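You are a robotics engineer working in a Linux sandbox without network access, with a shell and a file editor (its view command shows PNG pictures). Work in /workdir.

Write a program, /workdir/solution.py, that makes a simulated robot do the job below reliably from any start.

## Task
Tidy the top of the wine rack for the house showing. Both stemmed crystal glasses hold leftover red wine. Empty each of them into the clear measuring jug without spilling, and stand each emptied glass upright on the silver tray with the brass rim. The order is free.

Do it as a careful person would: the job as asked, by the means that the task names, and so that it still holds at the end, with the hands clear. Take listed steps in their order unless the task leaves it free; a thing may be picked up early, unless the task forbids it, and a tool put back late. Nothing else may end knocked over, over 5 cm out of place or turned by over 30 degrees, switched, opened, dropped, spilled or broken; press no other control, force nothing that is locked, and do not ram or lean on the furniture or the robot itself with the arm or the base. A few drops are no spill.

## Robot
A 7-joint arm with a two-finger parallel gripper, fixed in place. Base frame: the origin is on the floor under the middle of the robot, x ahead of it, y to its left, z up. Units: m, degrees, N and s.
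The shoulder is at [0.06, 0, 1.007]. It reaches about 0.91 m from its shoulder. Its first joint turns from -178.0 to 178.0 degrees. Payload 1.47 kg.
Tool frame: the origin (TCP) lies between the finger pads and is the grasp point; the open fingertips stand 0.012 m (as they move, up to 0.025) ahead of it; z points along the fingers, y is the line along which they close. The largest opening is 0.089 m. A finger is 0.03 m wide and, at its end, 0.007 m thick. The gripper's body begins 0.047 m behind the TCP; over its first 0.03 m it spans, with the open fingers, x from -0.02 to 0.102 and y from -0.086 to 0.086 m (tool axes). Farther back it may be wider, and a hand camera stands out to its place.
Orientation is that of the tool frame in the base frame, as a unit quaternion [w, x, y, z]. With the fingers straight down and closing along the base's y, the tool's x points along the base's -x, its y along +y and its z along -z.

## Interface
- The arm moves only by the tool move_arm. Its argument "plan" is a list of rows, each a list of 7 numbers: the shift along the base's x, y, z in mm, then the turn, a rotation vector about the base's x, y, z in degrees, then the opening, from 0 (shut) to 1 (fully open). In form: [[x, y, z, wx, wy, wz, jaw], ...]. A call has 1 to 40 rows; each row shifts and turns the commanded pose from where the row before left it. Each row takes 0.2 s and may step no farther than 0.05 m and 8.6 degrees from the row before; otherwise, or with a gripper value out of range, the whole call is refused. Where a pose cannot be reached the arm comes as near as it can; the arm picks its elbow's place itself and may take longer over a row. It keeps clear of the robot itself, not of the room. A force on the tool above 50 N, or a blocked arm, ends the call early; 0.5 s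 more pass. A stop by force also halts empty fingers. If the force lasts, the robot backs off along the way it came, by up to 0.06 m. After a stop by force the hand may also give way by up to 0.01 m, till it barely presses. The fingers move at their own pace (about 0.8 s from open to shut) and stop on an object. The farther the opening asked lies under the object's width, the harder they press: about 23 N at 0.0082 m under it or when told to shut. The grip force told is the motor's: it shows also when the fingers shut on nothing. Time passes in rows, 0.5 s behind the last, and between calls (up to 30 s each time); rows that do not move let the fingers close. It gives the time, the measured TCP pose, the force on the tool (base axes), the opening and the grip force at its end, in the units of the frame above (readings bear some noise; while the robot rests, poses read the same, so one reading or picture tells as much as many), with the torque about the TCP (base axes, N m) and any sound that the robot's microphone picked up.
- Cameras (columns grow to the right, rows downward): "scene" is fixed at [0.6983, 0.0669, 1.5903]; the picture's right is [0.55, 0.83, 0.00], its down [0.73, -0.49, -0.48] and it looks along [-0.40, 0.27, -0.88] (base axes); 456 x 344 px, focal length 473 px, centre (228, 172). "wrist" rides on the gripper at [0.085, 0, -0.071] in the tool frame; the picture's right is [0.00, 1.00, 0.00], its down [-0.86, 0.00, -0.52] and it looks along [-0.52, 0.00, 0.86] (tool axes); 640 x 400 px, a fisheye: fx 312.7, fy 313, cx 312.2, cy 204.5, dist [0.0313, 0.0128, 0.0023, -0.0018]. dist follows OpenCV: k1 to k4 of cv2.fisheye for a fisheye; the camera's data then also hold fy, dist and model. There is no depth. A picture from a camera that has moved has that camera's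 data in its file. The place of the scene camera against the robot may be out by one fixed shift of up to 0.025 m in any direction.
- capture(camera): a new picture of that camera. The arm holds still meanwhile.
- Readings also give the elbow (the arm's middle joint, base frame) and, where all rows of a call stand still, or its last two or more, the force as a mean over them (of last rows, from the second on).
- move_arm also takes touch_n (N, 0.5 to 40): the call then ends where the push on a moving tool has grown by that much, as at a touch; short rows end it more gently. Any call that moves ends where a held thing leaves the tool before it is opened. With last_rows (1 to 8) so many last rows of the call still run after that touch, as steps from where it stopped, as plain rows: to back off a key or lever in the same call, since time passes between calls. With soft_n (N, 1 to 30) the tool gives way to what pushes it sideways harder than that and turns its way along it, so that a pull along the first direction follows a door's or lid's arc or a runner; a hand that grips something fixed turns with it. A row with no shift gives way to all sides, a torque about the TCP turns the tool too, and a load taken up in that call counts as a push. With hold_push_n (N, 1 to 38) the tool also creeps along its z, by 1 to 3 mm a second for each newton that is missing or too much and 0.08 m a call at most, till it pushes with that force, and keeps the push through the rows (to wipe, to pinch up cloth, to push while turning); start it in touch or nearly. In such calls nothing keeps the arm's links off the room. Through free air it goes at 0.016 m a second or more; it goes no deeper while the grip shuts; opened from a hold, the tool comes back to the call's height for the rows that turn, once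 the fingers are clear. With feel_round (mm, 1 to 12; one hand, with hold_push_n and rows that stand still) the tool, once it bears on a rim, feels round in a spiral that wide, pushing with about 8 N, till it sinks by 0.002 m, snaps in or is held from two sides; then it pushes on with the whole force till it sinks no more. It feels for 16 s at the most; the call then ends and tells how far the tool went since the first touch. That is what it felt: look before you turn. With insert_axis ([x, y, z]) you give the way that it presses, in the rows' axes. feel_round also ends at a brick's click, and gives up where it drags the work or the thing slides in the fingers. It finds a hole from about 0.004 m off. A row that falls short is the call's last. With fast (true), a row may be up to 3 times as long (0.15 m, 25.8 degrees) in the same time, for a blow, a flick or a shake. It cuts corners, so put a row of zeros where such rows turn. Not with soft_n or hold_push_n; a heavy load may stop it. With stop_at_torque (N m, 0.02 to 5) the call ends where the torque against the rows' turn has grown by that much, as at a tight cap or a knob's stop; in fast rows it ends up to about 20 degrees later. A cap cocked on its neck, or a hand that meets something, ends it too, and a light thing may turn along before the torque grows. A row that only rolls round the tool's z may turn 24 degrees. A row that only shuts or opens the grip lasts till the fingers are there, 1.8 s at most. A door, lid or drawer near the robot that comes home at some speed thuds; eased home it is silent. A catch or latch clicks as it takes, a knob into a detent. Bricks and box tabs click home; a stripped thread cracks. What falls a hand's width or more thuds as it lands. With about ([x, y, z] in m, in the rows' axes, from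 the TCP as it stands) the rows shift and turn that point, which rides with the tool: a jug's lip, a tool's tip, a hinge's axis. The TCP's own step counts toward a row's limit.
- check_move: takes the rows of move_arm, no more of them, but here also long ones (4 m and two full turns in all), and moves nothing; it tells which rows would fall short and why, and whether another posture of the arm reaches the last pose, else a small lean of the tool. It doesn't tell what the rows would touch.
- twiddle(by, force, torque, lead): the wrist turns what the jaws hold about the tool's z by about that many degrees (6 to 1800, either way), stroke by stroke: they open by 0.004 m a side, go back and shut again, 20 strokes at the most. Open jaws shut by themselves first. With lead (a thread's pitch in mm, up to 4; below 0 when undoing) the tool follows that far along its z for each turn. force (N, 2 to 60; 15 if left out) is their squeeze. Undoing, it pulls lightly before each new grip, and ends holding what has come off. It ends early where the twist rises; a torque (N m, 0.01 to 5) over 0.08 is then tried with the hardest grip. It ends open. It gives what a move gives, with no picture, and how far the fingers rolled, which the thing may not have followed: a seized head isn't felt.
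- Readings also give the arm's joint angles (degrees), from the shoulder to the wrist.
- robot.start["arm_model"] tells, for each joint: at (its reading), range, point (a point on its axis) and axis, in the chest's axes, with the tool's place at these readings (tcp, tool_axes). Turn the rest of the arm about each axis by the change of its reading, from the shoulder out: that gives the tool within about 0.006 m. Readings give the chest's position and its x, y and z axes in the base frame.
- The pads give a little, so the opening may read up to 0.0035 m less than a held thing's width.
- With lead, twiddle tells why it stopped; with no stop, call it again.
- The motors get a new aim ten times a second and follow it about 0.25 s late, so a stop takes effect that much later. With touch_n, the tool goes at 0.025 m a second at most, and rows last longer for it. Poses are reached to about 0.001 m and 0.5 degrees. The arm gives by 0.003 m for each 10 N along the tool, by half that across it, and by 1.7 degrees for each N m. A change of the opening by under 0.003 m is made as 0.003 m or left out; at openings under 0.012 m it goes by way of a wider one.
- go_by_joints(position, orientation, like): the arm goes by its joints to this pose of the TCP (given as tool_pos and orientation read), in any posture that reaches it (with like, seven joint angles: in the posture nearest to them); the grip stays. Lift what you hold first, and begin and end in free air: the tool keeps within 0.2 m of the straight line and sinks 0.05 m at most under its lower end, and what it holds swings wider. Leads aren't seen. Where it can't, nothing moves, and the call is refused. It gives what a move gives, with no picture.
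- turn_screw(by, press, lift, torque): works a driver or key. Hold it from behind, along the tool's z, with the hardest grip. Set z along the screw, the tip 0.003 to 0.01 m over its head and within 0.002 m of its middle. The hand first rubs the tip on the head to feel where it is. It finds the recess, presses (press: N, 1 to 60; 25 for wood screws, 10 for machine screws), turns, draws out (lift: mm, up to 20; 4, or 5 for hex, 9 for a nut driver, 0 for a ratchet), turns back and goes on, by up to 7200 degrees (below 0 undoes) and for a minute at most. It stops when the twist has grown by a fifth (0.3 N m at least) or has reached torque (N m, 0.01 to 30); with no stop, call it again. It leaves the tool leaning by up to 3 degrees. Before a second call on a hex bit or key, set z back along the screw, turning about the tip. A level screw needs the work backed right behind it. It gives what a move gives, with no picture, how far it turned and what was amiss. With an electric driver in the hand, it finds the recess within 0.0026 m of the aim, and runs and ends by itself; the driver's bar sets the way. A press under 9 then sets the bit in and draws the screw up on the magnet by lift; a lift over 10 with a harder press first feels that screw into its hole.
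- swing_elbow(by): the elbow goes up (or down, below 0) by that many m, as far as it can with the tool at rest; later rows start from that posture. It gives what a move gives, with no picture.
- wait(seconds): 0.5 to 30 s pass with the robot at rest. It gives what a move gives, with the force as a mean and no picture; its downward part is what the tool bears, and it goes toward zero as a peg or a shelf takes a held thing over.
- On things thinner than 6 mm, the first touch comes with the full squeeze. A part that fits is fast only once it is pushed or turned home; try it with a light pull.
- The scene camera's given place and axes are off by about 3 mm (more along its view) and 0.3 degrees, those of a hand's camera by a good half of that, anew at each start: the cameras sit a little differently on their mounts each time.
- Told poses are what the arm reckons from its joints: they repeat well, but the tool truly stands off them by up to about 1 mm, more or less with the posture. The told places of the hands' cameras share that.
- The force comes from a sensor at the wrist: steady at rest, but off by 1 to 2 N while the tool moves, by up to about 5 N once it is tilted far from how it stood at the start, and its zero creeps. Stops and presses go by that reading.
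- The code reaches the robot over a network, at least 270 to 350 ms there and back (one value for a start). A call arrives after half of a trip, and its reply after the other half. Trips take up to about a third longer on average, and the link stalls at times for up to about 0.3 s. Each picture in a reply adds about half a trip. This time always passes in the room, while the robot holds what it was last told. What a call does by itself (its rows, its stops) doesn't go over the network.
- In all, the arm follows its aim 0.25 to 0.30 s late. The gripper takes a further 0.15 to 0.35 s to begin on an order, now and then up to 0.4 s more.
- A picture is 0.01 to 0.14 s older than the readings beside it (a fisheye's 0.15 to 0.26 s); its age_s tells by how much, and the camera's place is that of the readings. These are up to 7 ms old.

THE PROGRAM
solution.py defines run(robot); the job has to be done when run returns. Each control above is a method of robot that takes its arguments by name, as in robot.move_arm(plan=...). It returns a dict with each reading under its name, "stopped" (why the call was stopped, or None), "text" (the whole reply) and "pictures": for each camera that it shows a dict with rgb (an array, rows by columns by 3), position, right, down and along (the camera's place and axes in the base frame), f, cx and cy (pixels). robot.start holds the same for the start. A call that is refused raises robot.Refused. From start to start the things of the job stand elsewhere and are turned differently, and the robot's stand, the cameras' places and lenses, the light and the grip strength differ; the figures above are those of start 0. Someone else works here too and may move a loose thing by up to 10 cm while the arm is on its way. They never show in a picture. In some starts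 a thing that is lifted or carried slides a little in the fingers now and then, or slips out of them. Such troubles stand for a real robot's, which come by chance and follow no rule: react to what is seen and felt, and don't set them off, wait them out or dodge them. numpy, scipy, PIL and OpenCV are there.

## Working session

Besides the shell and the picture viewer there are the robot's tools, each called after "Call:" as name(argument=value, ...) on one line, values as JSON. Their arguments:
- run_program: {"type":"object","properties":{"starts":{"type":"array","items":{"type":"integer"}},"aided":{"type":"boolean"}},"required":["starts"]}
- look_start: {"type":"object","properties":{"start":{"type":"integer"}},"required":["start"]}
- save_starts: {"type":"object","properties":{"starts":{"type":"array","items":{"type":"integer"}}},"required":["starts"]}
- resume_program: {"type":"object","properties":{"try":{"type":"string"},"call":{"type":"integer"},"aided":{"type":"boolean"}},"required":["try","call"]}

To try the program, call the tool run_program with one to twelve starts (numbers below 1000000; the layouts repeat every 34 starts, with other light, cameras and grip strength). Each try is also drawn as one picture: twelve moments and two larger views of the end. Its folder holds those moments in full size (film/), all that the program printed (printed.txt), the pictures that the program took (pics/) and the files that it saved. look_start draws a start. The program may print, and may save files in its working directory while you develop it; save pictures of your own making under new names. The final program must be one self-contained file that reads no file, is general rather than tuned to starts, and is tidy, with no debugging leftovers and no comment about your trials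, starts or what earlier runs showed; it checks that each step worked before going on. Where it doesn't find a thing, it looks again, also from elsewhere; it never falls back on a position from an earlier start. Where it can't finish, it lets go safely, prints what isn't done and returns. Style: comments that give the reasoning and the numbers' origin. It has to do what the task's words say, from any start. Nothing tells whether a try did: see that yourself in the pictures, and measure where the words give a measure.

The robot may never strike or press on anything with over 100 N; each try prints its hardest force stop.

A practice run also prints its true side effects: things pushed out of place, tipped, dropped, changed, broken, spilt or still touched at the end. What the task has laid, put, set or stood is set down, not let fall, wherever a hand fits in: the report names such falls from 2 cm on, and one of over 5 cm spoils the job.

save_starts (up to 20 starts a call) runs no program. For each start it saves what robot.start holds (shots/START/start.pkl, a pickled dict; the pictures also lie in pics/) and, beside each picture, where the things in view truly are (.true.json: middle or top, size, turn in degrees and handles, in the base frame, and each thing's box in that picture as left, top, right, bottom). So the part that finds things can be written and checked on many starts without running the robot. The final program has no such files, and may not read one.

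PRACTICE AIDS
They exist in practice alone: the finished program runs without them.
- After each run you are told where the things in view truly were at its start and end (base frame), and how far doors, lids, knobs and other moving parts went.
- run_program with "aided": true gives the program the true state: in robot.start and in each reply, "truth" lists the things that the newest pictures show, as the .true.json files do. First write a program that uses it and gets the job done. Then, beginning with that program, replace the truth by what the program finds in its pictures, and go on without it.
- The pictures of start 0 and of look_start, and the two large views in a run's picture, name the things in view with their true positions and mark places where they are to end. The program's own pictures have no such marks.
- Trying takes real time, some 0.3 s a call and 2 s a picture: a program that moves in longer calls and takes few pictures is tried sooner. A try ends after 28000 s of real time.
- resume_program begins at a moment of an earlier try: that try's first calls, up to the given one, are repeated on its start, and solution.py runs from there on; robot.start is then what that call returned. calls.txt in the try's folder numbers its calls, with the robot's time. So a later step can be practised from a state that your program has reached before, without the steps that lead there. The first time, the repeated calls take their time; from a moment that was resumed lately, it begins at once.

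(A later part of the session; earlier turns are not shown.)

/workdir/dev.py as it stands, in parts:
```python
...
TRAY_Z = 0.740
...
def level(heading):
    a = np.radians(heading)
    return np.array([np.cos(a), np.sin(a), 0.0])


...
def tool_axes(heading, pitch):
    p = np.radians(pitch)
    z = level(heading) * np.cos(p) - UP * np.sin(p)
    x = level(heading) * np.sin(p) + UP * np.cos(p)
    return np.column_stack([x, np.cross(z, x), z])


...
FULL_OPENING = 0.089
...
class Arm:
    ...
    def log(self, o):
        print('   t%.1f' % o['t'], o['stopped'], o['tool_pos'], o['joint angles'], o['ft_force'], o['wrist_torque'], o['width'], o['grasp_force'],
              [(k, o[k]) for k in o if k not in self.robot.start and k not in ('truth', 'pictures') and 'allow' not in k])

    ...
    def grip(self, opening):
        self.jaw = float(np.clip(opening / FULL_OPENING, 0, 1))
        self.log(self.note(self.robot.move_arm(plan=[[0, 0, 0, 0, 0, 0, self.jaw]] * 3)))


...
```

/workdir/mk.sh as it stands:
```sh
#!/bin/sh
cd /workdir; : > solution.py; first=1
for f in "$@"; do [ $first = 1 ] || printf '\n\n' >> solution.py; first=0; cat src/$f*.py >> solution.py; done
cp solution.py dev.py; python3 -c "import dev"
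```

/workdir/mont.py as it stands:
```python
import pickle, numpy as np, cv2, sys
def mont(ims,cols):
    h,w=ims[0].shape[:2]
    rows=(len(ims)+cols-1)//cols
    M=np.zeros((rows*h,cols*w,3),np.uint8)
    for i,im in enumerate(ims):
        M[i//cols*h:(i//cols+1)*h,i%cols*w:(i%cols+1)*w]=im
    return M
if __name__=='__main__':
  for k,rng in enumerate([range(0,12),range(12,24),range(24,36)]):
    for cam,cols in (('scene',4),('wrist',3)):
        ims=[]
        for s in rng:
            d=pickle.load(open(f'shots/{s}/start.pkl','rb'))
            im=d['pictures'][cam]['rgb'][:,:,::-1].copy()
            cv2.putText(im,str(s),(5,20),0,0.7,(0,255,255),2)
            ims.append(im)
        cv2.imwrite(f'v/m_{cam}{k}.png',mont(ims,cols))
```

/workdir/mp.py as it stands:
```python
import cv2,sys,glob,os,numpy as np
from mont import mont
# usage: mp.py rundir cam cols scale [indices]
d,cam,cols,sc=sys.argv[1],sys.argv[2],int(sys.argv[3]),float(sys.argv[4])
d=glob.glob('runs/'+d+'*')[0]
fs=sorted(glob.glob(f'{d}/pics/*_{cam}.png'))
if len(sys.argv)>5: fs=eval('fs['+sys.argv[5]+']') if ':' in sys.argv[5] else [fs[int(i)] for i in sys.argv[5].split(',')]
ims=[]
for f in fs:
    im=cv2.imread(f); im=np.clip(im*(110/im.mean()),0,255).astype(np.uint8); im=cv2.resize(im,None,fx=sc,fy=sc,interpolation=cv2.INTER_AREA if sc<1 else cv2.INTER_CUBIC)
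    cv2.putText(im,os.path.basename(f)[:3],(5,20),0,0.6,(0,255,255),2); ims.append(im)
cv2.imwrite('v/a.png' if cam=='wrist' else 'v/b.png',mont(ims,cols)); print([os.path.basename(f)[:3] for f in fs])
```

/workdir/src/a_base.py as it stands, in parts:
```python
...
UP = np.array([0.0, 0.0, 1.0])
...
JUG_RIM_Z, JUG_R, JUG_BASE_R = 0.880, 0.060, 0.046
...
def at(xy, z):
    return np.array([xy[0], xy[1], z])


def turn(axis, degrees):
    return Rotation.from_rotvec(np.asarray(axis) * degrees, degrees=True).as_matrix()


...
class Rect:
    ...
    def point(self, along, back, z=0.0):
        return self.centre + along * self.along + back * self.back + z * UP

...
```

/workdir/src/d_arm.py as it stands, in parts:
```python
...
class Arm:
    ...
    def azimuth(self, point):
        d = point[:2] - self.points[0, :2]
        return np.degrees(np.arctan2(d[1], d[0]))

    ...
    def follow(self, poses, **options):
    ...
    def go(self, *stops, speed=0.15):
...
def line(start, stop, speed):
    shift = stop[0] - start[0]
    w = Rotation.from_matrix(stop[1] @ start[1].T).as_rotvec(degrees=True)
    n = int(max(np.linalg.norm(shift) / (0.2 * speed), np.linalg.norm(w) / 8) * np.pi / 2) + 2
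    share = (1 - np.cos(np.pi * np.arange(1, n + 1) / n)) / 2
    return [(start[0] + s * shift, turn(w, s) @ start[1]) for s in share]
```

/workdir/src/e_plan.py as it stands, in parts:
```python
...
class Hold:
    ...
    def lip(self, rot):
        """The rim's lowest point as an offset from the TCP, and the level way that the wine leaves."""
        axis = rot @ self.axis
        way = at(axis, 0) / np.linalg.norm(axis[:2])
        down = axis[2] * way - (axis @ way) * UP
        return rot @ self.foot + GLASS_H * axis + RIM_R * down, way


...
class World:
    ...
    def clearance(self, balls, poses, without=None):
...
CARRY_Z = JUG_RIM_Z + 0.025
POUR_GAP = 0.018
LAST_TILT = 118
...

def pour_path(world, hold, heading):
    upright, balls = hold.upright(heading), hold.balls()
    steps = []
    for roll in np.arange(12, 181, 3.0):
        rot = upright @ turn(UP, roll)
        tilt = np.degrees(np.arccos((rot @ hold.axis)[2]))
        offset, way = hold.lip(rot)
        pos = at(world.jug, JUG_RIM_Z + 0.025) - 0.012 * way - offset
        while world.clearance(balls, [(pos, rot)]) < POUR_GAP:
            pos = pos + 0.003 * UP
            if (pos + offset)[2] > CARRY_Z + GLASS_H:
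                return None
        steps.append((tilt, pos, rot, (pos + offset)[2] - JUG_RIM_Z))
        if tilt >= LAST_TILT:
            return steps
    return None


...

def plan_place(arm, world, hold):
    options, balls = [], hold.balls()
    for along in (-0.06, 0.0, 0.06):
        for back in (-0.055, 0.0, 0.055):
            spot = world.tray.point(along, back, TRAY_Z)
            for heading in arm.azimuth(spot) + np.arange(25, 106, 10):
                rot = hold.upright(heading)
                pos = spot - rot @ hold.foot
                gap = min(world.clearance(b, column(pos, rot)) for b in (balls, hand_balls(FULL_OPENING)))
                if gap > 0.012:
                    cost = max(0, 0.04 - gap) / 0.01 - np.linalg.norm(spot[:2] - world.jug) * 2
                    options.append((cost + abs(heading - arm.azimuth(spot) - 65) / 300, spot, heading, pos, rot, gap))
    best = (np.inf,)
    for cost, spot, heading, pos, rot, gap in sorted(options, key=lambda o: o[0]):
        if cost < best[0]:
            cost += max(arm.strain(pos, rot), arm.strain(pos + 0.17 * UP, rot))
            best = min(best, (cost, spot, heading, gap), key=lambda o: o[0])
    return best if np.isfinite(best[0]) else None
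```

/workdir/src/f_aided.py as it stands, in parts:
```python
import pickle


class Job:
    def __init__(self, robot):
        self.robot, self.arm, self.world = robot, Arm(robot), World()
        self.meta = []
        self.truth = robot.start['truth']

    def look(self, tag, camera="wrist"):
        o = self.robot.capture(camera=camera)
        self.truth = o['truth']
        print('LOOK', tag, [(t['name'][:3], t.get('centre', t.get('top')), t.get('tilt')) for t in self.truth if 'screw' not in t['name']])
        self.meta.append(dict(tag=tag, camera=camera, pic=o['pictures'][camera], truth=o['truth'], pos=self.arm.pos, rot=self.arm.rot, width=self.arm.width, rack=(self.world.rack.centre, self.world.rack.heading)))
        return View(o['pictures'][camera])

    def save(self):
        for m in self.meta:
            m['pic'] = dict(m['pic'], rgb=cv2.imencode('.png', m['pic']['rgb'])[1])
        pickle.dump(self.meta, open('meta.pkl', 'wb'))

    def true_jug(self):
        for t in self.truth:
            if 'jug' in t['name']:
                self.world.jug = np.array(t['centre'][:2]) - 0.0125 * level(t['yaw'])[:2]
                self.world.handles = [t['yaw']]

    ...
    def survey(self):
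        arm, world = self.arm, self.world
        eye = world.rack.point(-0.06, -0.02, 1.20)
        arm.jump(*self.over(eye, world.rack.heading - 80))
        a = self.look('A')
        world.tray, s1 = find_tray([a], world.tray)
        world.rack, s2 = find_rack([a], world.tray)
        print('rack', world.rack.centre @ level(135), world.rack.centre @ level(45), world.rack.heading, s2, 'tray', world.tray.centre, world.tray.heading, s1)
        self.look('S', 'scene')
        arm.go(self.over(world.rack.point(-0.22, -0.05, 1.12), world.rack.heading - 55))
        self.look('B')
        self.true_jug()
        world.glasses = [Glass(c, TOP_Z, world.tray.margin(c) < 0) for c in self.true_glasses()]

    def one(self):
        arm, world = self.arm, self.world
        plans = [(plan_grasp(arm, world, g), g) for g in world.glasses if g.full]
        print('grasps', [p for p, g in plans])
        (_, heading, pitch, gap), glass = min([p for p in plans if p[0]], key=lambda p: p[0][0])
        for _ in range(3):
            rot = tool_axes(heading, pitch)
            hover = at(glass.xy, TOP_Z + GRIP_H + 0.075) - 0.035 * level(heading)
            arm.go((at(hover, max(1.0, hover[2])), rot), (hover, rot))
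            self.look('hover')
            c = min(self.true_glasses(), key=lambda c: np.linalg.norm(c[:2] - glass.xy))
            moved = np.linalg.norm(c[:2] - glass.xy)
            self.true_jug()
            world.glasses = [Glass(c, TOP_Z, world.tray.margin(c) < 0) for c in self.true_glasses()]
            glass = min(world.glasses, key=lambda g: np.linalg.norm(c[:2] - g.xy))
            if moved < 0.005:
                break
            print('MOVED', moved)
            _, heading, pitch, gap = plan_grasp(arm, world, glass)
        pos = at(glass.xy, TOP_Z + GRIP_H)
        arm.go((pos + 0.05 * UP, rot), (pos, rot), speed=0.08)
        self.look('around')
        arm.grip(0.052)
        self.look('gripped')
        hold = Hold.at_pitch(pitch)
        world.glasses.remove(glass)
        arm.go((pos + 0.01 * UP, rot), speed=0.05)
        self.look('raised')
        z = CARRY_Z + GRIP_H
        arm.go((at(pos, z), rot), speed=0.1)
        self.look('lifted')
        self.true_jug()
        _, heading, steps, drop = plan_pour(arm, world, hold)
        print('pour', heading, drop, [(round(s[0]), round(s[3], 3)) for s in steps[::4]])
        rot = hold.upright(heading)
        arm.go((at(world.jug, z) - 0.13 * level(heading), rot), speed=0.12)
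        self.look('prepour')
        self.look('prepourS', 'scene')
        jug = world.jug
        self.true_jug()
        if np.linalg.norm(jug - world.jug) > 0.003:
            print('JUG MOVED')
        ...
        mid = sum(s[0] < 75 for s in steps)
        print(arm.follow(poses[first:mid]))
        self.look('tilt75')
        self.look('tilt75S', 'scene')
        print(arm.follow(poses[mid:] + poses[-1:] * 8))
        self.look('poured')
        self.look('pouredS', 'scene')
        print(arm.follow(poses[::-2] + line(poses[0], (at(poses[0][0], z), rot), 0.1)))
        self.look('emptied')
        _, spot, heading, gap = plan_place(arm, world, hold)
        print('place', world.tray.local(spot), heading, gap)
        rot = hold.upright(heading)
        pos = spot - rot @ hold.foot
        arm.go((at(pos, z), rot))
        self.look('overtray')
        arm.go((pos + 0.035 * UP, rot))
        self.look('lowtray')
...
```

Call:
run_program(starts=[2], aided=true)

```text
start 2: the program crashed; ended at 40 s after 22 calls; force stops 0; side effects: crystal glass is still touched; picture: runs/005_start2/film.png
truly, at the start (base frame, m): crystal wine glass middle [0.47, 0.152, 0.804], turned 135.0 degrees; measuring jug middle [0.584, 0.301, 0.807], turned -135.0 degrees; brass-rimmed tray top [0.35, 0.435, 0.74], turned 135.0 degrees; crystal wine glass middle [0.451, 0.239, 0.804], turned 152.0 degrees
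truly, at the end (base frame, m): crystal wine glass middle [0.522, 0.319, 0.961], turned 118.0 degrees; measuring jug middle [0.584, 0.301, 0.807], turned -135.0 degrees; brass-rimmed tray top [0.35, 0.435, 0.74], turned 135.0 degrees; brass-rimmed tray middle [0.35, 0.435, 0.75], turned 135.0 degrees
521, 1.0167] [49.9, -7.3, -56.3, 130.7, 61.0, 77.1, -124.5] [0.0, 1.3, -1.5] [-0.13, 0.0, 0.01] 0.06 21.1 []
LOOK lifted [('cry', [0.47, 0.154, 0.972], 3), ('mea', [0.584, 0.301, 0.807], 0), ('bra', [0.35, 0.435, 0.74], None), ('cry', [0.451, 0.239, 0.804], 0), ('bra', [0.35, 0.435, 0.75], 0)]
pour 90.1854779780361 0.061000000000000054 [(11, np.float64(0.157)), (22, np.float64(0.151)), (33, np.float64(0.076)), (43, np.float64(0.061)), (54, np.float64(0.058)), (64, np.float64(0.052)), (75, np.float64(0.046)), (85, np.float64(0.04)), (94, np.float64(0.034)), (103, np.float64(0.031)), (112, np.float64(0.025)), (119, np.float64(0.034))]
   t31.9 None [0.5928, 0.1803, 1.0171] [41.3, 26.5, -54.8, 103.7, 81.8, 96.3, -124.3] [0.6, 1.2, -1.2] [-0.18, 0.03, 0.09] 0.06 21.6 []
LOOK prepour [('cry', [0.593, 0.181, 0.972], 3), ('mea', [0.584, 0.301, 0.807], 0), ('bra', [0.35, 0.435, 0.74], None), ('cry', [0.451, 0.239, 0.804], 0), ('bra', [0.35, 0.435, 0.75], 0)]
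LOOK prepourS [('cry', [0.593, 0.181, 0.972], 3), ('mea', [0.584, 0.301, 0.807], 0), ('bra', [0.35, 0.435, 0.74], None), ('cry', [0.451, 0.239, 0.804], 0), ('bra', [0.35, 0.435, 0.75], 0)]
   t35.9 None [0.5479, 0.3117, 1.0171] [59.7, 16.9, -51.7, 113.0, 84.5, 76.5, -120.0] [0.6, 1.6, -1.7] [-0.14, 0.03, 0.08] 0.06 21.9 []
   t39.0 None [0.5447, 0.3151, 1.0012] [60.5, 18.4, -52.2, 114.3, 86.4, 76.6, -89.3] [0.2, 1.4, -0.9] [-0.2, -0.01, 0.03] 0.06 20.9 []
None
LOOK tilt30 [('cry', [0.522, 0.319, 0.961], 29), ('mea', [0.584, 0.301, 0.807], 0), ('bra', [0.35, 0.435, 0.74], None), ('cry', [0.451, 0.239, 0.804], 0), ('bra', [0.35, 0.435, 0.75], 0)]
Traceback (most recent call last):
  File "solution.py", line 544, in run
    job.one()
    ~~~~~~~^^
  File "solution.py", line 510, in one
    print(arm.follow(poses[first:mid]))
          ~~~~~~~~~~^^^^^^^^^^^^^^^^^^
  File "solution.py", line 224, in follow
    reply = self.note(self.robot.move_arm(plan=self.rows(part), **options))
                      ~~~~~~~~~~~~~~~~~~~^^^^^^^^^^^^^^^^^^^^^^^^^^^^^^^^^
Refused: row 1 steps farther than a row can; nothing moved
```

```bash
cd /workdir; cut -c1-230 runs/005_start2/printed.txt | head -32; python3 mp.py 005 wrist 3 0.8 1:
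```

```text
   t6.5 None [0.3841, 0.3412, 1.0958] [43.3, -23.3, 1.2, 130.0, 8.0, 44.0, -14.7] [0.3, 0.2, -0.2] [-0.01, 0.04, 0.01] 0.0888 0.0 []
LOOK A [('cry', [0.47, 0.152, 0.804], 0), ('mea', [0.584, 0.301, 0.807], 0), ('bra', [0.35, 0.435, 0.74], None), ('cry', [0.451, 0.239, 0.804], 0), ('bra', [0.35, 0.435, 0.75], 0)]
rack 0.026162950903902287 0.5692209588551708 135.0 0.12679822742938995 tray [0.35  0.439 0.   ] 135.0 0.3220049738883972
LOOK S [('cry', [0.47, 0.152, 0.804], 0), ('mea', [0.584, 0.301, 0.807], 0), ('bra', [0.35, 0.435, 0.74], None), ('cry', [0.451, 0.239, 0.804], 0), ('bra', [0.35, 0.435, 0.75], 0)]
   t11.2 None [0.4979, 0.1926, 1.0162] [47.2, -10.6, -32.2, 125.0, 27.0, 53.9, -79.7] [0.5, 0.5, -0.2] [-0.06, 0.07, 0.04] 0.0888 0.1 []
LOOK B [('cry', [0.47, 0.152, 0.804], 0), ('mea', [0.584, 0.301, 0.807], 0), ('bra', [0.35, 0.435, 0.74], None), ('cry', [0.451, 0.239, 0.804], 0), ('bra', [0.35, 0.435, 0.75], 0)]
grasps [(np.float64(0.16245398600523686), np.float64(90.35362540773494), 25, 0.04080571013377698), None]
   t15.6 None [0.4704, 0.117, 0.9217] [43.6, 14.7, -59.4, 131.1, 70.7, 89.3, -143.4] [0.0, 1.3, 0.8] [-0.2, 0.0, 0.01] 0.0888 0.0 []
LOOK hover [('cry', [0.47, 0.152, 0.804], 0), ('mea', [0.584, 0.301, 0.807], 0), ('bra', [0.35, 0.435, 0.74], None), ('cry', [0.451, 0.239, 0.804], 0), ('bra', [0.35, 0.435, 0.75], 0)]
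   t19.3 None [0.4701, 0.1526, 0.847] [41.3, 27.1, -51.4, 132.2, 82.5, 89.5, -152.6] [0.2, 1.3, 0.7] [-0.18, 0.0, 0.03] 0.0888 0.0 []
LOOK around [('cry', [0.47, 0.152, 0.804], 0), ('mea', [0.584, 0.301, 0.807], 0), ('bra', [0.35, 0.435, 0.74], None), ('cry', [0.451, 0.239, 0.804], 0), ('bra', [0.35, 0.435, 0.75], 0)]
   t21.8 None [0.4701, 0.1526, 0.8473] [41.3, 27.1, -51.5, 132.2, 82.5, 89.5, -152.6] [0.4, 1.7, 1.4] [-0.21, 0.01, -0.01] 0.06 21.6 [('mean force', [0.16, 1.45, 1.01])]
LOOK gripped [('cry', [0.47, 0.152, 0.804], 0), ('mea', [0.584, 0.301, 0.807], 0), ('bra', [0.35, 0.435, 0.74], None), ('cry', [0.451, 0.239, 0.804], 0), ('bra', [0.35, 0.435, 0.75], 0)]
   t23.8 None [0.47, 0.1512, 0.8567] [41.7, 25.5, -52.1, 132.1, 81.0, 89.4, -151.5] [0.4, 1.1, -1.5] [-0.14, 0.02, 0.06] 0.06 21.7 []
LOOK raised [('cry', [0.47, 0.151, 0.814], 0), ('mea', [0.584, 0.301, 0.807], 0), ('bra', [0.35, 0.435, 0.74], None), ('cry', [0.451, 0.239, 0.804], 0), ('bra', [0.35, 0.435, 0.75], 0)]
   t27.9 None [0.4703, 0.1521, 1.0167] [49.9, -7.3, -56.3, 130.7, 61.0, 77.1, -124.5] [0.0, 1.3, -1.5] [-0.13, 0.0, 0.01] 0.06 21.1 []
LOOK lifted [('cry', [0.47, 0.154, 0.972], 3), ('mea', [0.584, 0.301, 0.807], 0), ('bra', [0.35, 0.435, 0.74], None), ('cry', [0.451, 0.239, 0.804], 0), ('bra', [0.35, 0.435, 0.75], 0)]
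pour 90.1854779780361 0.061000000000000054 [(11, np.float64(0.157)), (22, np.float64(0.151)), (33, np.float64(0.076)), (43, np.float64(0.061)), (54, np.float64(0.058)), (64, np.float64(0.052)), (75, np.float64(0.046)), (85, np.flo
   t31.9 None [0.5928, 0.1803, 1.0171] [41.3, 26.5, -54.8, 103.7, 81.8, 96.3, -124.3] [0.6, 1.2, -1.2] [-0.18, 0.03, 0.09] 0.06 21.6 []
LOOK prepour [('cry', [0.593, 0.181, 0.972], 3), ('mea', [0.584, 0.301, 0.807], 0), ('bra', [0.35, 0.435, 0.74], None), ('cry', [0.451, 0.239, 0.804], 0), ('bra', [0.35, 0.435, 0.75], 0)]
LOOK prepourS [('cry', [0.593, 0.181, 0.972], 3), ('mea', [0.584, 0.301, 0.807], 0), ('bra', [0.35, 0.435, 0.74], None), ('cry', [0.451, 0.239, 0.804], 0), ('bra', [0.35, 0.435, 0.75], 0)]
   t35.9 None [0.5479, 0.3117, 1.0171] [59.7, 16.9, -51.7, 113.0, 84.5, 76.5, -120.0] [0.6, 1.6, -1.7] [-0.14, 0.03, 0.08] 0.06 21.9 []
   t39.0 None [0.5447, 0.3151, 1.0012] [60.5, 18.4, -52.2, 114.3, 86.4, 76.6, -89.3] [0.2, 1.4, -0.9] [-0.2, -0.01, 0.03] 0.06 20.9 []
None
LOOK tilt30 [('cry', [0.522, 0.319, 0.961], 29), ('mea', [0.584, 0.301, 0.807], 0), ('bra', [0.35, 0.435, 0.74], None), ('cry', [0.451, 0.239, 0.804], 0), ('bra', [0.35, 0.435, 0.75], 0)]
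Traceback (most recent call last):
  File "solution.py", line 544, in run
    job.one()
['003', '006', '009', '011', '014', '016', '019', '021', '026']
```

View /workdir/v/a.png

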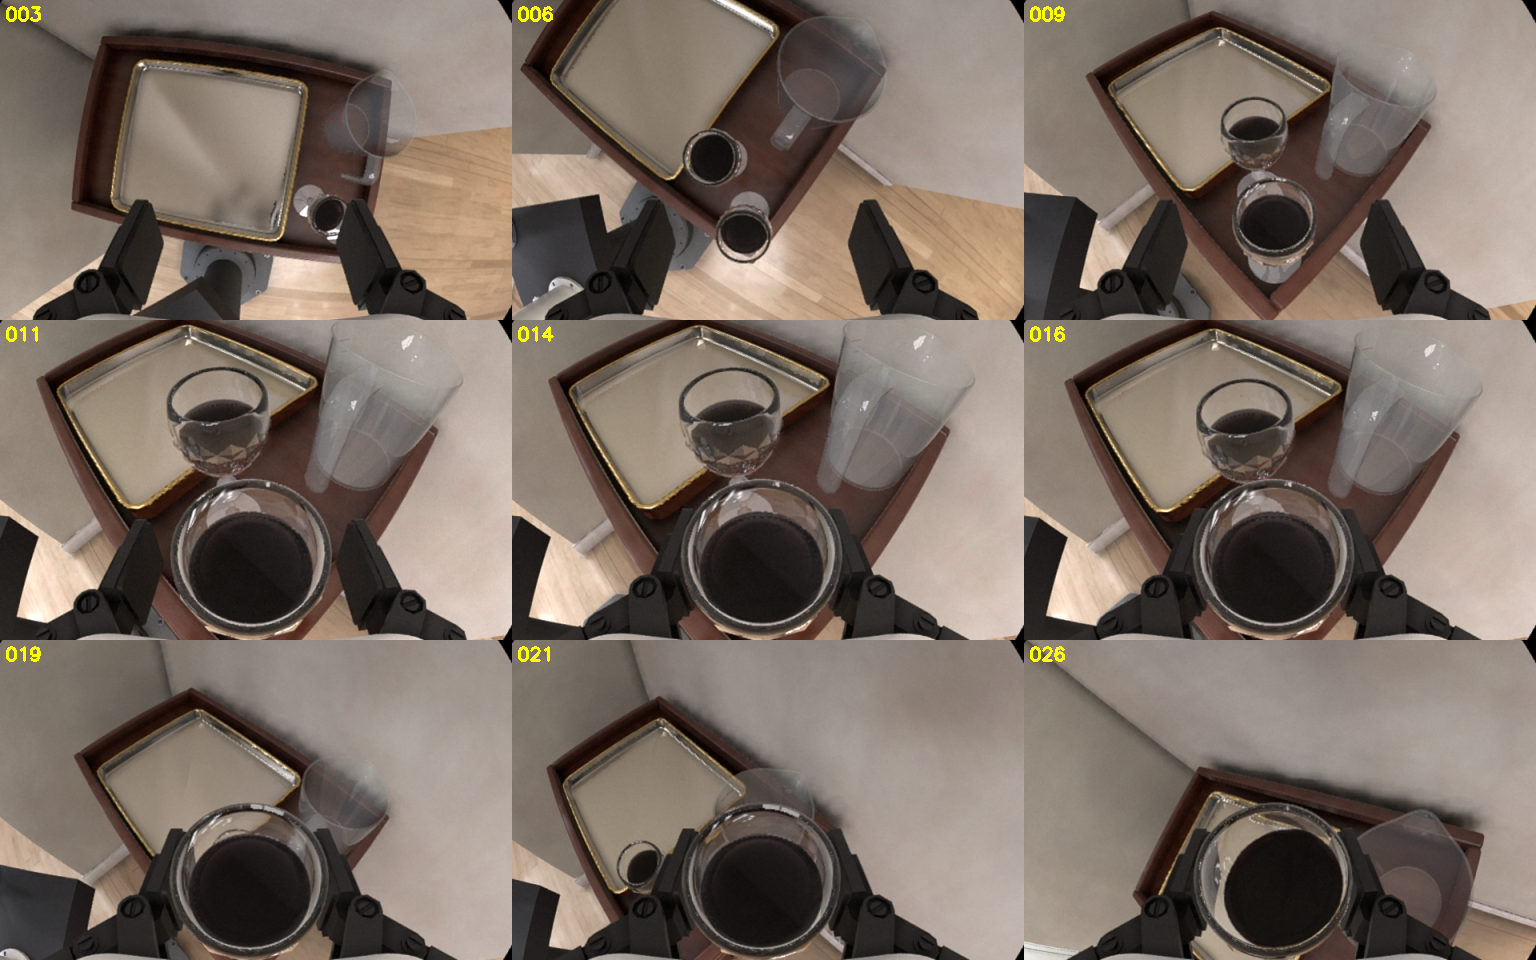

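```bash
cd /workdir; python3 - <<'E'
import re
p='src/e_plan.py'; s=open(p).read()
a=s.index('def pour_path'); b=s.index('def plan_place')
s=s[:a]+'''LOOK_TILT = 27


def pour_path(world, hold, heading):
    upright, balls = hold.upright(heading), hold.balls()
    tilts, poses, lifts, lips = [], [], [], []
    for roll in np.arange(0, 181, 3.0):
        rot = upright @ turn(UP, roll)
        tilt = np.degrees(np.arccos(min(1.0, (rot @ hold.axis)[2])))
        if tilt < LOOK_TILT - 2:
            continue
        offset, way = hold.lip(rot)
        pos = at(world.jug, JUG_RIM_Z) - 0.012 * way - offset
        lift = 0.025
        if not poses:
            lift = CARRY_Z - (pos + balls[:, :3] @ rot.T)[:, 2].min()
        while world.clearance(balls, [(pos + lift * UP, rot)]) < POUR_GAP:
            lift += 0.003
            if lift > 0.17:
                return None
        tilts.append(tilt), poses.append((pos, rot)), lifts.append(lift)
        if tilt >= LAST_TILT:
            break
    else:
        return None
    lifts = [max(lifts[max(i - 1, 0):i + 2]) for i in range(len(lifts))]
    return [(tilt, pos + lift * UP, rot, lift) for tilt, (pos, rot), lift in zip(tilts, poses, lifts)]


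def plan_pour(arm, world, hold):
    options = []
    for heading in arm.azimuth(world.jug) + np.arange(30, 111, 10):
        steps = pour_path(world, hold, heading)
        if steps:
            drop = max(height for tilt, _, _, height in steps if tilt > 42)
            strain = max(arm.strain(pos, rot) for _, pos, rot, _ in steps[::len(steps) // 3])
            options.append((strain + drop / 0.04 + abs(heading - arm.azimuth(world.jug) - 70) / 300, heading, steps, drop))
    best = min(options, key=lambda o: o[0], default=(np.inf,))
    return best if np.isfinite(best[0]) else None


'''+s[b:]
open(p,'w').write(s)
p='src/d_arm.py'; s=open(p).read()
s+='''

def through(poses):
    out = poses[:1]
    for start, stop in zip(poses, poses[1:]):
        out += line(start, stop, 0.1) if np.linalg.norm(stop[0] - start[0]) > 0.02 else [stop]
    return out
'''
open(p,'w').write(s)
p='src/f_aided.py'; s=open(p).read()
s=s.replace("world.rack.point(-0.06, -0.02, 1.20)","world.rack.point(-0.10, -0.12, 1.22)").replace("world.rack.point(-0.22, -0.05, 1.12)","world.rack.point(-0.25, -0.06, 1.14)")
a=s.index("        rot = hold.upright(heading)\n        arm.go((at(world.jug, z)"); b=s.index("        self.look('emptied')")
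s=s[:a]+'''        for _ in range(3):
            rot = hold.upright(heading)
            poses = [(p, r) for _, p, r, _ in steps]
            arm.go((at(poses[0][0], z), rot), poses[0], speed=0.12)
            self.look('prepour')
            self.look('prepourS', 'scene')
            jug = world.jug
            self.true_jug()
            if np.linalg.norm(jug - world.jug) < 0.003:
                break
            print('JUG MOVED')
            _, heading, steps, drop = plan_pour(arm, world, hold)
        print(arm.follow(through(poses) + poses[-1:] * 8))
        self.look('poured')
        print(arm.follow(through(poses[::-2] + poses[:1]) + line(poses[0], (at(poses[0][0], z), rot), 0.1)))
'''+s[b:]
s=s.replace("[(round(s[0]), round(s[3], 3)) for s in steps[::4]]","[(round(s[0]), round(s[3]*1000)) for s in steps[::3]]")
s=s.replace("print('LOOK', tag, [(t['name'][:3], t.get('centre', t.get('top')), t.get('tilt')) for t in self.truth if 'screw' not in t['name']])","self.lines.append(('LOOK', tag, [(t['name'][:3], t.get('centre', t.get('top')), t.get('tilt')) for t in self.truth if 'screw' not in t['name']]))")
s=s.replace("self.meta = []","self.meta = []; self.lines = LINES").replace("import pickle\n","import pickle\nLINES = []\ndef print(*a): LINES.append(a)\n")
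s=s.replace("        pickle.dump(self.meta","        open('log.txt', 'w').write('\\n'.join(' '.join(map(str, l)) for l in LINES))\n        pickle.dump(self.meta")
open(p,'w').write(s)
E
./mk.sh a_ b_ d_ e_ f_
```

```text
(no output)
```

Call:
run_program(starts=[2], aided=true)

```text
start 2: the program ran to its end; ended at 157 s after 73 calls; force stops 0; side effects: crystal glass tipped; picture: runs/006_start2/film.png
truly, at the start (base frame, m): crystal wine glass middle [0.47, 0.152, 0.804], turned 135.0 degrees; measuring jug middle [0.584, 0.301, 0.807], turned -135.0 degrees; brass-rimmed tray top [0.35, 0.435, 0.74], turned 135.0 degrees; crystal wine glass middle [0.451, 0.239, 0.804], turned 152.0 degrees
truly, at the end (base frame, m): crystal wine glass middle [0.35, 0.524, 0.808], turned 170.0 degrees; measuring jug middle [0.584, 0.301, 0.807], turned -135.0 degrees; brass-rimmed tray top [0.35, 0.435, 0.74], turned 135.0 degrees; crystal wine glass middle [0.292, 0.386, 0.77], turned -147.0 degrees; brass-rimmed tray middle [0.35, 0.435, 0.75], turned 135.0 degrees
```

```bash
cd /workdir; cat > lg.py <<'E'
import sys,glob,re
d=glob.glob('runs/'+sys.argv[1]+'*')[0]
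for l in open(d+'/log.txt'):
    l=l.rstrip()
    if l.startswith('LOOK'):
        tag=l.split()[1]; g=re.findall(r"\('cry', (\[.*?\]), (\d+)\)",l)
        if not tag.endswith('S'): print('L',tag,*[a.replace(' ','')+b for a,b in g])
    elif l.startswith('   t'):
        if len(sys.argv)>2: print(l.replace(', ',',').replace('None ','').replace(' []',''))
    elif l!='None': print(re.sub(r'np.float64\((-?\d+\.\d{0,3})\d*\)',r'\1',l)[:200])
E
python3 lg.py 006 v | sed -n '15,200p' | cut -c1-190; python3 mp.py 006 wrist 5 0.6 8:
```

```text
   t28.9 [0.4697,0.1515,1.0167] [50.3,-7.6,-56.6,131.0,60.8,76.8,-124.5] [0.3,1.5,-1.6] [-0.14,0.02,0.05] 0.06 21.3
L lifted [0.47,0.153,0.972]3 [0.451,0.239,0.804]0
pour 90.1854779780361 0.061000000000000026 [(27, 149), (35, 76), (43, 61), (51, 58), (59, 55), (67, 52), (75, 49), (82, 43), (90, 40), (97, 34), (103, 31), (110, 28), (116, 31)]
   t34.7 [0.5448,0.316,1.0181] [57.0,14.8,-47.2,113.7,83.1,73.6,-89.4] [0.4,1.2,-1.5] [-0.14,-0.01,0.06] 0.06 21.8
L prepour [0.524,0.319,0.978]26 [0.451,0.239,0.804]0
   t44.5 [0.5739,0.3267,0.9438] [51.1,29.0,-43.3,108.8,92.4,78.2,4.9] [0.2,1.3,-1.1] [-0.17,-0.03,0.02] 0.06 21.8
   t47.8 [0.5798,0.3266,0.951] [50.1,29.1,-42.8,107.3,91.8,78.5,18.7] [0.4,1.2,-1.0] [-0.19,-0.01,0.06] 0.06 20.4 [('mean force',[0.38,1.39,-1.26])]
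L poured [0.555,0.359,0.973]117 [0.451,0.239,0.804]0
   t55.7 [0.5451,0.3153,1.0172] [55.4,14.4,-45.4,113.7,82.8,73.1,-119.5] [0.3,1.3,-1.1] [-0.14,0.02,0.05] 0.06 20.9
L emptied [0.545,0.316,0.973]2 [0.451,0.239,0.804]0
place (0.059, 0.054) 126.16934949844085 0.04257236943540168
   t60.3 [0.3451,0.5202,1.0177] [69.6,21.0,-33.6,103.4,79.0,81.8,-120.0] [-0.1,1.6,-0.2] [-0.24,-0.11,0.11] 0.0591 19.5
L overtray [0.345,0.521,0.973]3 [0.451,0.239,0.804]0
   t63.9 [0.3468,0.5201,0.8867] [66.5,34.1,-30.1,105.7,86.9,80.8,-134.1] [-0.1,1.9,-0.2] [-0.27,-0.1,0.15] 0.0589 16.1
L lowtray [0.349,0.522,0.84]5 [0.451,0.239,0.804]0
   t68.3 stopped in row 16: the force on the tool changed by as much as was asked; the commanded pose now lies on the row's line,as far along as the tool got [0.3468,0.5204,0.8574] [65.2,37.
stopped in row 16: the force on the tool changed by as much as was asked; the commanded pose now lies on the row's line, as far along as the tool got
L down [0.349,0.523,0.811]5 [0.451,0.239,0.804]0
   t70.8 [0.3467,0.5204,0.8574] [65.2,37.4,-28.5,105.2,88.4,80.4,-136.9] [0.1,1.8,1.3] [-0.27,-0.11,0.16] 0.0883 0.0 [('mean force',[0.11,2.01,1.14])]
L released [0.35,0.524,0.808]0 [0.451,0.239,0.804]0
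   t74.0 [0.3467,0.52,0.9327] [66.1,28.3,-29.4,106.0,83.4,79.9,-129.7] [-0.3,1.8,0.9] [-0.21,-0.09,0.11] 0.0883 0.0
L left [0.35,0.524,0.808]0 [0.451,0.239,0.804]0
   t76.7 [0.3466,0.5199,1.0301] [68.4,19.9,-32.3,102.6,78.0,81.6,-118.2] [0.3,1.7,1.0] [-0.22,-0.07,0.17] 0.0883 0.0
   t79.6 [0.348,0.2338,1.1159] [33.3,-43.1,0.2,139.5,12.7,56.0,-25.9] [0.4,0.8,-0.4] [-0.08,0.03,-0.01] 0.0883 0.1
L A [0.35,0.524,0.808]0 [0.451,0.239,0.804]0
rack 0.02474873734152919 0.5678067452927976 135.0 0.1559879332780838 tray [0.35  0.439 0.   ] 135.0 0.3282264471054077
   t84.5 [0.5116,0.163,1.0362] [42.9,-9.5,-32.6,120.4,26.7,59.6,-82.0] [0.7,0.9,0.2] [-0.15,0.09,0.04] 0.0883 0.1
L B [0.35,0.524,0.808]0 [0.451,0.239,0.804]0
grasps [(1.174, 46.446, 25, 0.025475065626915788)]
   t89.4 [0.427,0.2135,0.9223] [110.9,-71.4,-81.4,170.6,30.1,-51.3,-87.5] [0.9,0.8,-0.6] [-0.01,0.0,0.02] 0.0883 0.1
L hover [0.35,0.524,0.808]0 [0.451,0.239,0.804]0
   t93.1 [0.4509,0.2386,0.8469] [124.6,-82.0,-103.7,162.5,11.4,-58.7,-91.0] [0.7,0.6,-0.4] [-0.01,0.01,0.01] 0.0883 0.0
L around [0.35,0.524,0.808]0 [0.451,0.239,0.804]0
   t95.9 [0.4508,0.2383,0.8476] [124.6,-81.9,-103.6,162.5,11.3,-58.8,-91.0] [1.2,-0.3,0.6] [-0.01,-0.12,-0.05] 0.0591 21.3 [('mean force',[0.86,0.03,-0.03])]
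L gripped [0.35,0.524,0.808]0 [0.451,0.239,0.804]1
   t97.8 [0.451,0.2396,0.8563] [124.7,-79.8,-101.1,162.7,14.4,-58.3,-89.9] [0.6,0.5,-2.2] [-0.01,0.0,0.0] 0.0591 21.3
L raised [0.35,0.524,0.808]0 [0.451,0.241,0.813]1
   t101.9 [0.4512,0.2387,1.0171] [107.4,-57.7,-57.7,158.1,57.9,-38.7,-90.6] [0.4,0.6,-2.7] [0.04,-0.06,-0.02] 0.0591 21.4
L lifted [0.35,0.524,0.808]0 [0.451,0.239,0.973]1
pour 100.1854779780361 0.061000000000000026 [(27, 149), (35, 76), (43, 61), (51, 58), (59, 55), (67, 52), (75, 49), (82, 43), (90, 40), (97, 34), (103, 31), (110, 28), (116, 31)]
   t107.5 [0.5441,0.3069,1.0184] [133.9,-35.3,-108.7,108.9,39.5,53.5,-74.9] [0.1,1.9,-1.3] [-0.21,-0.03,0.07] 0.0591 21.2
L prepour [0.35,0.524,0.808]0 [0.524,0.307,0.979]27
   t117.3 [0.5713,0.3234,0.9435] [154.1,-37.1,-131.2,103.2,48.7,54.6,15.8] [0.1,1.9,-0.6] [-0.27,-0.05,0.05] 0.0591 17.0
   t120.6 [0.5768,0.3242,0.9511] [156.6,-36.2,-133.9,101.2,49.3,56.5,28.9] [0.4,1.7,-0.9] [-0.24,-0.02,0.09] 0.0591 17.2 [('mean force',[0.35,1.52,-0.84])]
L poured [0.35,0.524,0.808]0 [0.551,0.363,0.945]88
   t128.5 [0.5436,0.3073,1.0174] [131.8,-40.1,-104.6,109.4,33.5,51.1,-101.6] [0.4,1.9,-0.4] [-0.29,0.0,0.1] 0.0591 16.8
L emptied [0.35,0.524,0.808]0 [0.544,0.336,0.981]34
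place (np.float64(-5.912794491576696e-18), -0.055) 132.89399901299205 0.04244052819430046
   t132.9 [0.3111,0.3996,1.0172] [134.3,-37.2,-89.9,123.4,32.4,59.6,-106.3] [0.0,1.8,-0.1] [-0.27,-0.14,0.17] 0.0584 15.5
L overtray [0.35,0.524,0.808]0 [0.296,0.423,0.981]33
   t135.8 [0.3113,0.401,0.8872] [147.9,-47.0,-107.8,127.5,27.8,47.7,-117.5] [-0.3,1.5,0.1] [-0.28,-0.18,0.11] 0.0584 15.5
L lowtray [0.35,0.524,0.808]0 [0.298,0.422,0.847]29
   t140.7 stopped in row 18: the force on the tool changed by as much as was asked; the commanded pose now lies on the row's line,as far along as the tool got [0.3111,0.3995,0.854] [151.0,-5
stopped in row 18: the force on the tool changed by as much as was asked; the commanded pose now lies on the row's line, as far along as the tool got
L down [0.35,0.524,0.808]0 [0.298,0.421,0.814]29
   t143.2 [0.3111,0.3995,0.854] [151.2,-50.1,-112.4,127.2,26.5,45.4,-119.8] [-0.2,1.6,1.2] [-0.23,-0.13,0.13] 0.0888 0.1 [('mean force',[-0.12,1.62,1.39])]
L released [0.35,0.524,0.808]0 [0.292,0.386,0.77]90
   t146.3 [0.3109,0.3993,0.9293] [143.2,-43.3,-102.0,127.3,30.0,51.4,-114.7] [-0.3,2.1,1.1] [-0.25,-0.13,0.17] 0.0888 0.0
L left [0.35,0.524,0.808]0 [0.292,0.386,0.77]90
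   t149.1 [0.3115,0.3999,1.0303] [133.2,-36.7,-88.4,122.5,32.6,60.8,-105.5] [0.1,1.9,1.2] [-0.24,-0.11,0.17] 0.0888 0.0
   t152.1 [0.348,0.2321,1.1154] [33.1,-43.3,0.2,139.7,12.8,56.1,-26.2] [0.6,0.1,0.2] [-0.03,0.09,0.02] 0.0888 0.0
L A [0.35,0.524,0.808]0 [0.292,0.386,0.77]90
rack 0.02616295090390228 0.5663925317304246 135.0 0.1581667959690094 tray [0.35  0.439 0.   ] 135.0 0.3318875730037689
   t156.8 [0.5099,0.1624,1.036] [43.0,-10.1,-32.6,121.0,26.6,59.2,-81.9] [0.5,0.6,0.2] [-0.11,0.07,0.03] 0.0888 0.1
L B [0.35,0.524,0.808]0 [0.292,0.386,0.77]90
['022', '027', '030', '032', '035', '037', '040', '042', '046', '049', '052', '054', '057', '059', '062', '065', '070', '073', '075', '078', '080', '083', '085', '089', '092']
```

View /workdir/v/a.png

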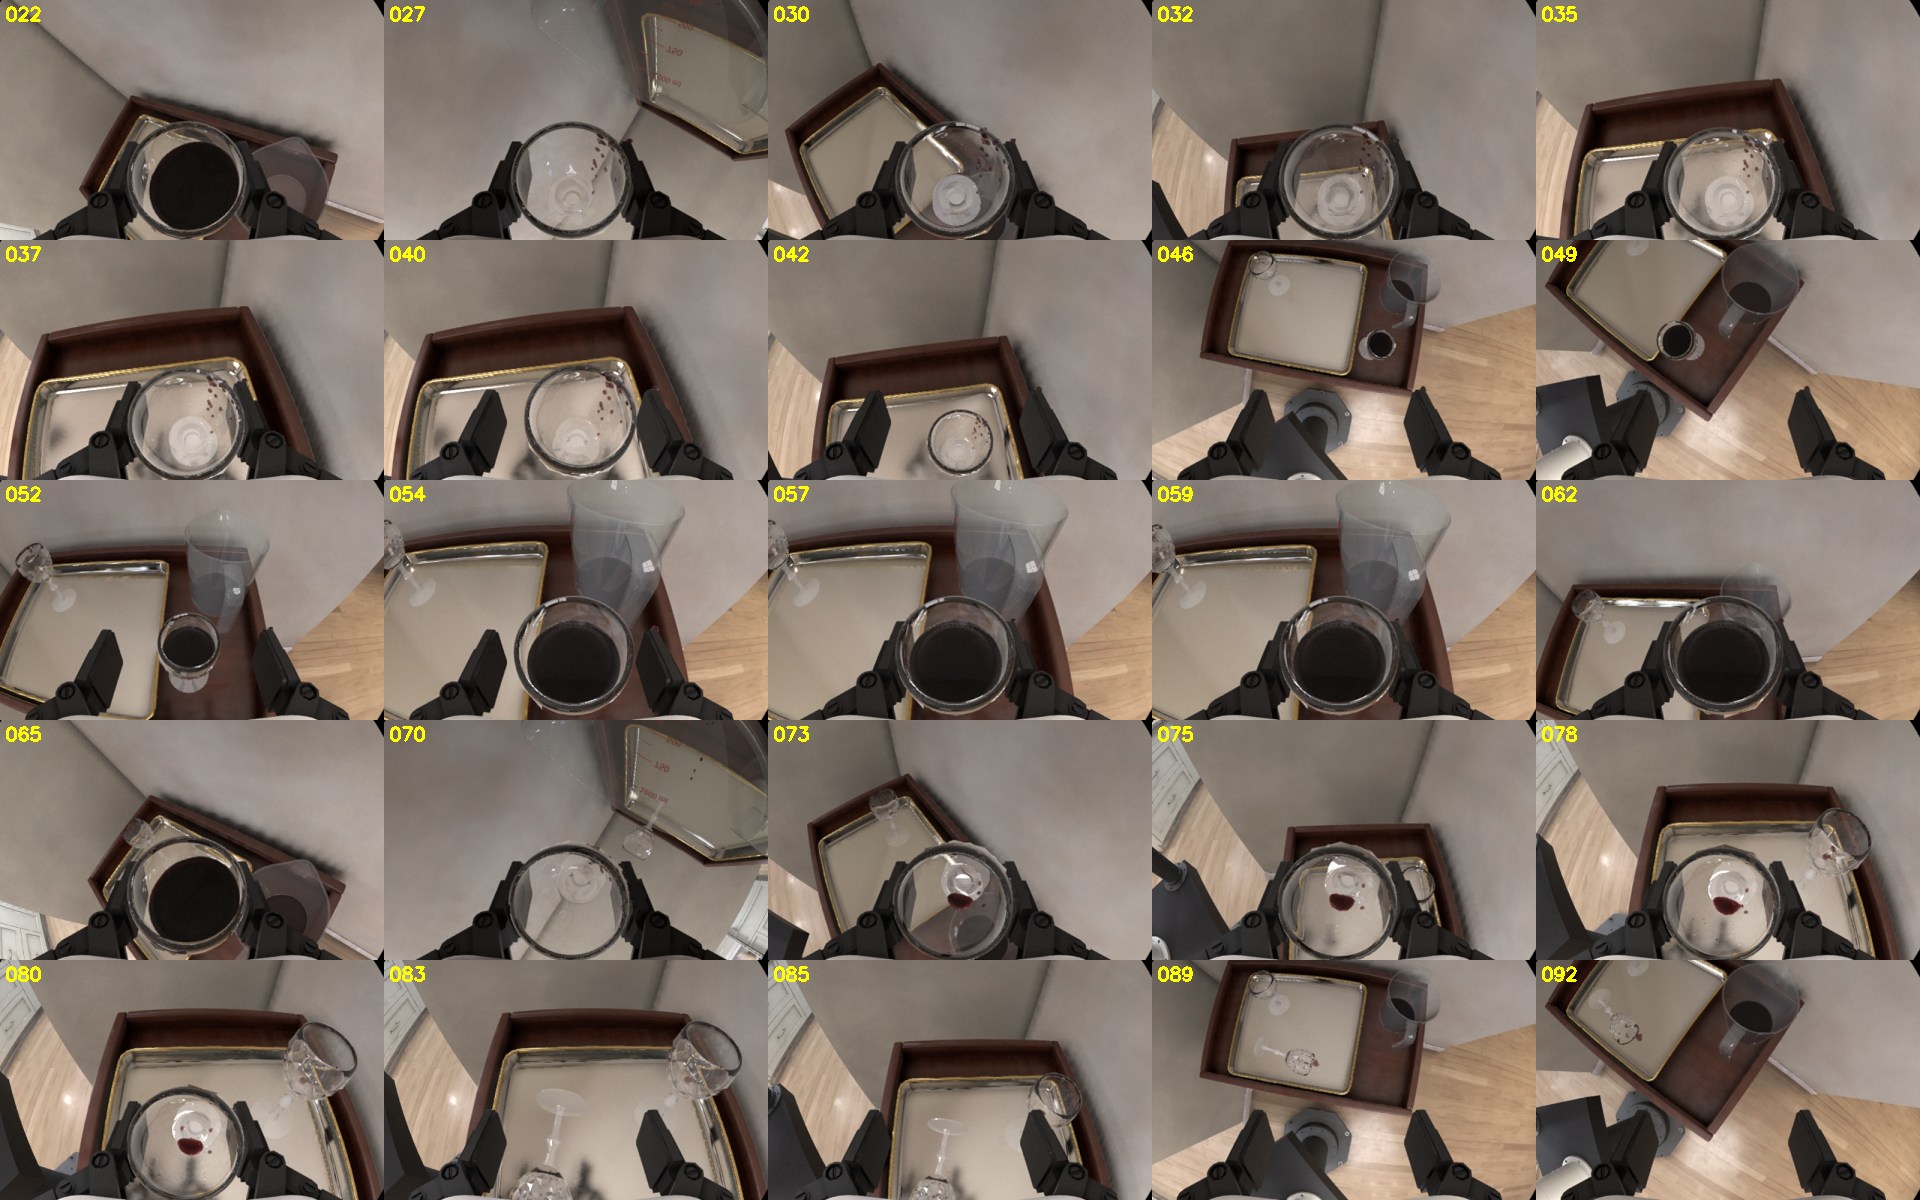

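```bash
cd /workdir
sed -n '30,42p' runs/006_start2/calls.txt
cat > src/x_test.py <<'E'
def run(robot):
    arm = Arm(robot); arm.log = lambda o: None
    def truth():
        T = robot.capture(camera='wrist')['truth']
        return min([t for t in T if 'glass' in t['name']], key=lambda t: np.linalg.norm(np.array(t['centre']) - arm.pos))
    t = truth()
    for h, pitch, ask, heading in [(0.112, 25, 0.052, 120), (0.112, 25, 0.03, 120), (0.112, 25, 0.0, 120), (0.100, 25, 0.03, 120), (0.092, 25, 0.03, 120), (0.085, 20, 0.03, 120), (0.095, 15, 0.03, 120), (0.100, 25, 0.03, 130), (0.092, 25, 0.03, 130)]:
        rot = tool_axes(heading, pitch)
        pos = at(t['centre'], TRAY_Z + h) - 0.002 * level(heading)
        arm.go((pos + 0.09 * UP, rot), (pos, rot))
        arm.grip(ask)
        out = f"h {h} p {pitch} ask {ask} hd {heading}: w {arm.width} F {arm.last['grasp_force']}"
        up = at((0.37, 0.44), 0.99)
        arm.go((pos + 0.1 * UP, rot), (up, rot))
        t = truth(); c0 = arm.rot.T @ (np.array(t['centre']) - arm.pos)
        out += f" | lifted tilt {t['tilt']} dz {(t['centre'][2] - arm.pos[2] + h - 0.069) * 1000:.0f} w {arm.width}"
        for a in (30, 80):
            arm.go((up, turn(level(heading + 90), a) @ rot))
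            t = truth(); out += f" | {a}: {t['tilt']}"
        arm.go((up, rot))
        t = truth(); out += f" | back {t['tilt']} w {arm.width} F {arm.last['grasp_force']}"
        print(out)
        c = arm.rot.T @ (np.array(t['centre']) - arm.pos)
        rot = turn(level(heading + 90), t['tilt']) @ rot if t['tilt'] > 4 else rot
        arm.go((up, rot))
        t = truth()
        if t['tilt'] > 9:
            print('tilt left', t['tilt']); return
        dz = t['centre'][2] - 0.069 - TRAY_Z
        arm.go((up - (dz - 0.012) * UP, rot))
        p = arm.pos
        arm.follow([(p - 0.002 * k * UP, rot) for k in range(1, 12)], touch_n=3)
        arm.grip(FULL_OPENING)
        arm.go((arm.pos + 0.09 * UP, rot))
        t = truth()
E
./mk.sh a_ b_ d_ e_ x_
```

```text
30 70.8 s move_arm
31 71.1 s capture
32 74.0 s move_arm
33 74.3 s capture
34 76.7 s move_arm
35 79.6 s go_by_joints
36 79.9 s capture
37 81.1 s capture
38 84.5 s move_arm
39 84.8 s capture
40 89.4 s move_arm
41 89.7 s capture
42 93.1 s move_arm
```

Call:
resume_program(try="runs/006_start2", call=33, aided=true)

```text
start 2: the program crashed; ended at 233 s after 87 calls; force stops 0; side effects: none; picture: runs/007_start2/film.png
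truly, at the start (base frame, m): crystal wine glass middle [0.47, 0.152, 0.804], turned 135.0 degrees; measuring jug middle [0.584, 0.301, 0.807], turned -135.0 degrees; brass-rimmed tray top [0.35, 0.435, 0.74], turned 135.0 degrees; crystal wine glass middle [0.451, 0.239, 0.804], turned 152.0 degrees
truly, at the end (base frame, m): crystal wine glass middle [0.369, 0.441, 0.808], turned 174.0 degrees; measuring jug middle [0.584, 0.301, 0.807], turned -135.0 degrees; crystal wine glass middle [0.451, 0.239, 0.804], turned 152.0 degrees; brass-rimmed tray middle [0.35, 0.435, 0.75], turned 135.0 degrees
h 0.112 p 25 ask 0.052 hd 120: w 0.0591 F 19.9 | lifted tilt 0 dz -1 w 0.0591 | 30: 30 | 80: 51 | back 30 w 0.0589 F 16.0
h 0.112 p 25 ask 0.03 hd 120: w 0.0591 F 27.2 | lifted tilt 0 dz -1 w 0.0591 | 30: 30 | 80: 80 | back 0 w 0.0591 F 27.9
h 0.112 p 25 ask 0.0 hd 120: w 0.0591 F 27.5 | lifted tilt 0 dz -1 w 0.0591 | 30: 30 | 80: 80 | back 0 w 0.0591 F 27.6
h 0.1 p 25 ask 0.03 hd 120: w 0.0589 F 28.0 | lifted tilt 0 dz -1 w 0.0589 | 30: 30 | 80: 80 | back 7 w 0.0589 F 28.4
h 0.092 p 25 ask 0.03 hd 120: w 0.0568 F 28.1 | lifted tilt 0 dz -1 w 0.0568 | 30: 30 | 80: 80 | back 0 w 0.0568 F 28.3
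Traceback (most recent call last):
  File "solution.py", line 439, in run
    arm.go((pos + 0.09 * UP, rot), (pos, rot))
    ~~~~~~^^^^^^^^^^^^^^^^^^^^^^^^^^^^^^^^^^^^
  File "solution.py", line 244, in go
    raise Trouble(f"a move was cut short: {why}")
<run_path>.Trouble: a move was cut short: stopped in row 9: the arm was blocked (hand on something outside); the commanded pose is now the measured one
```

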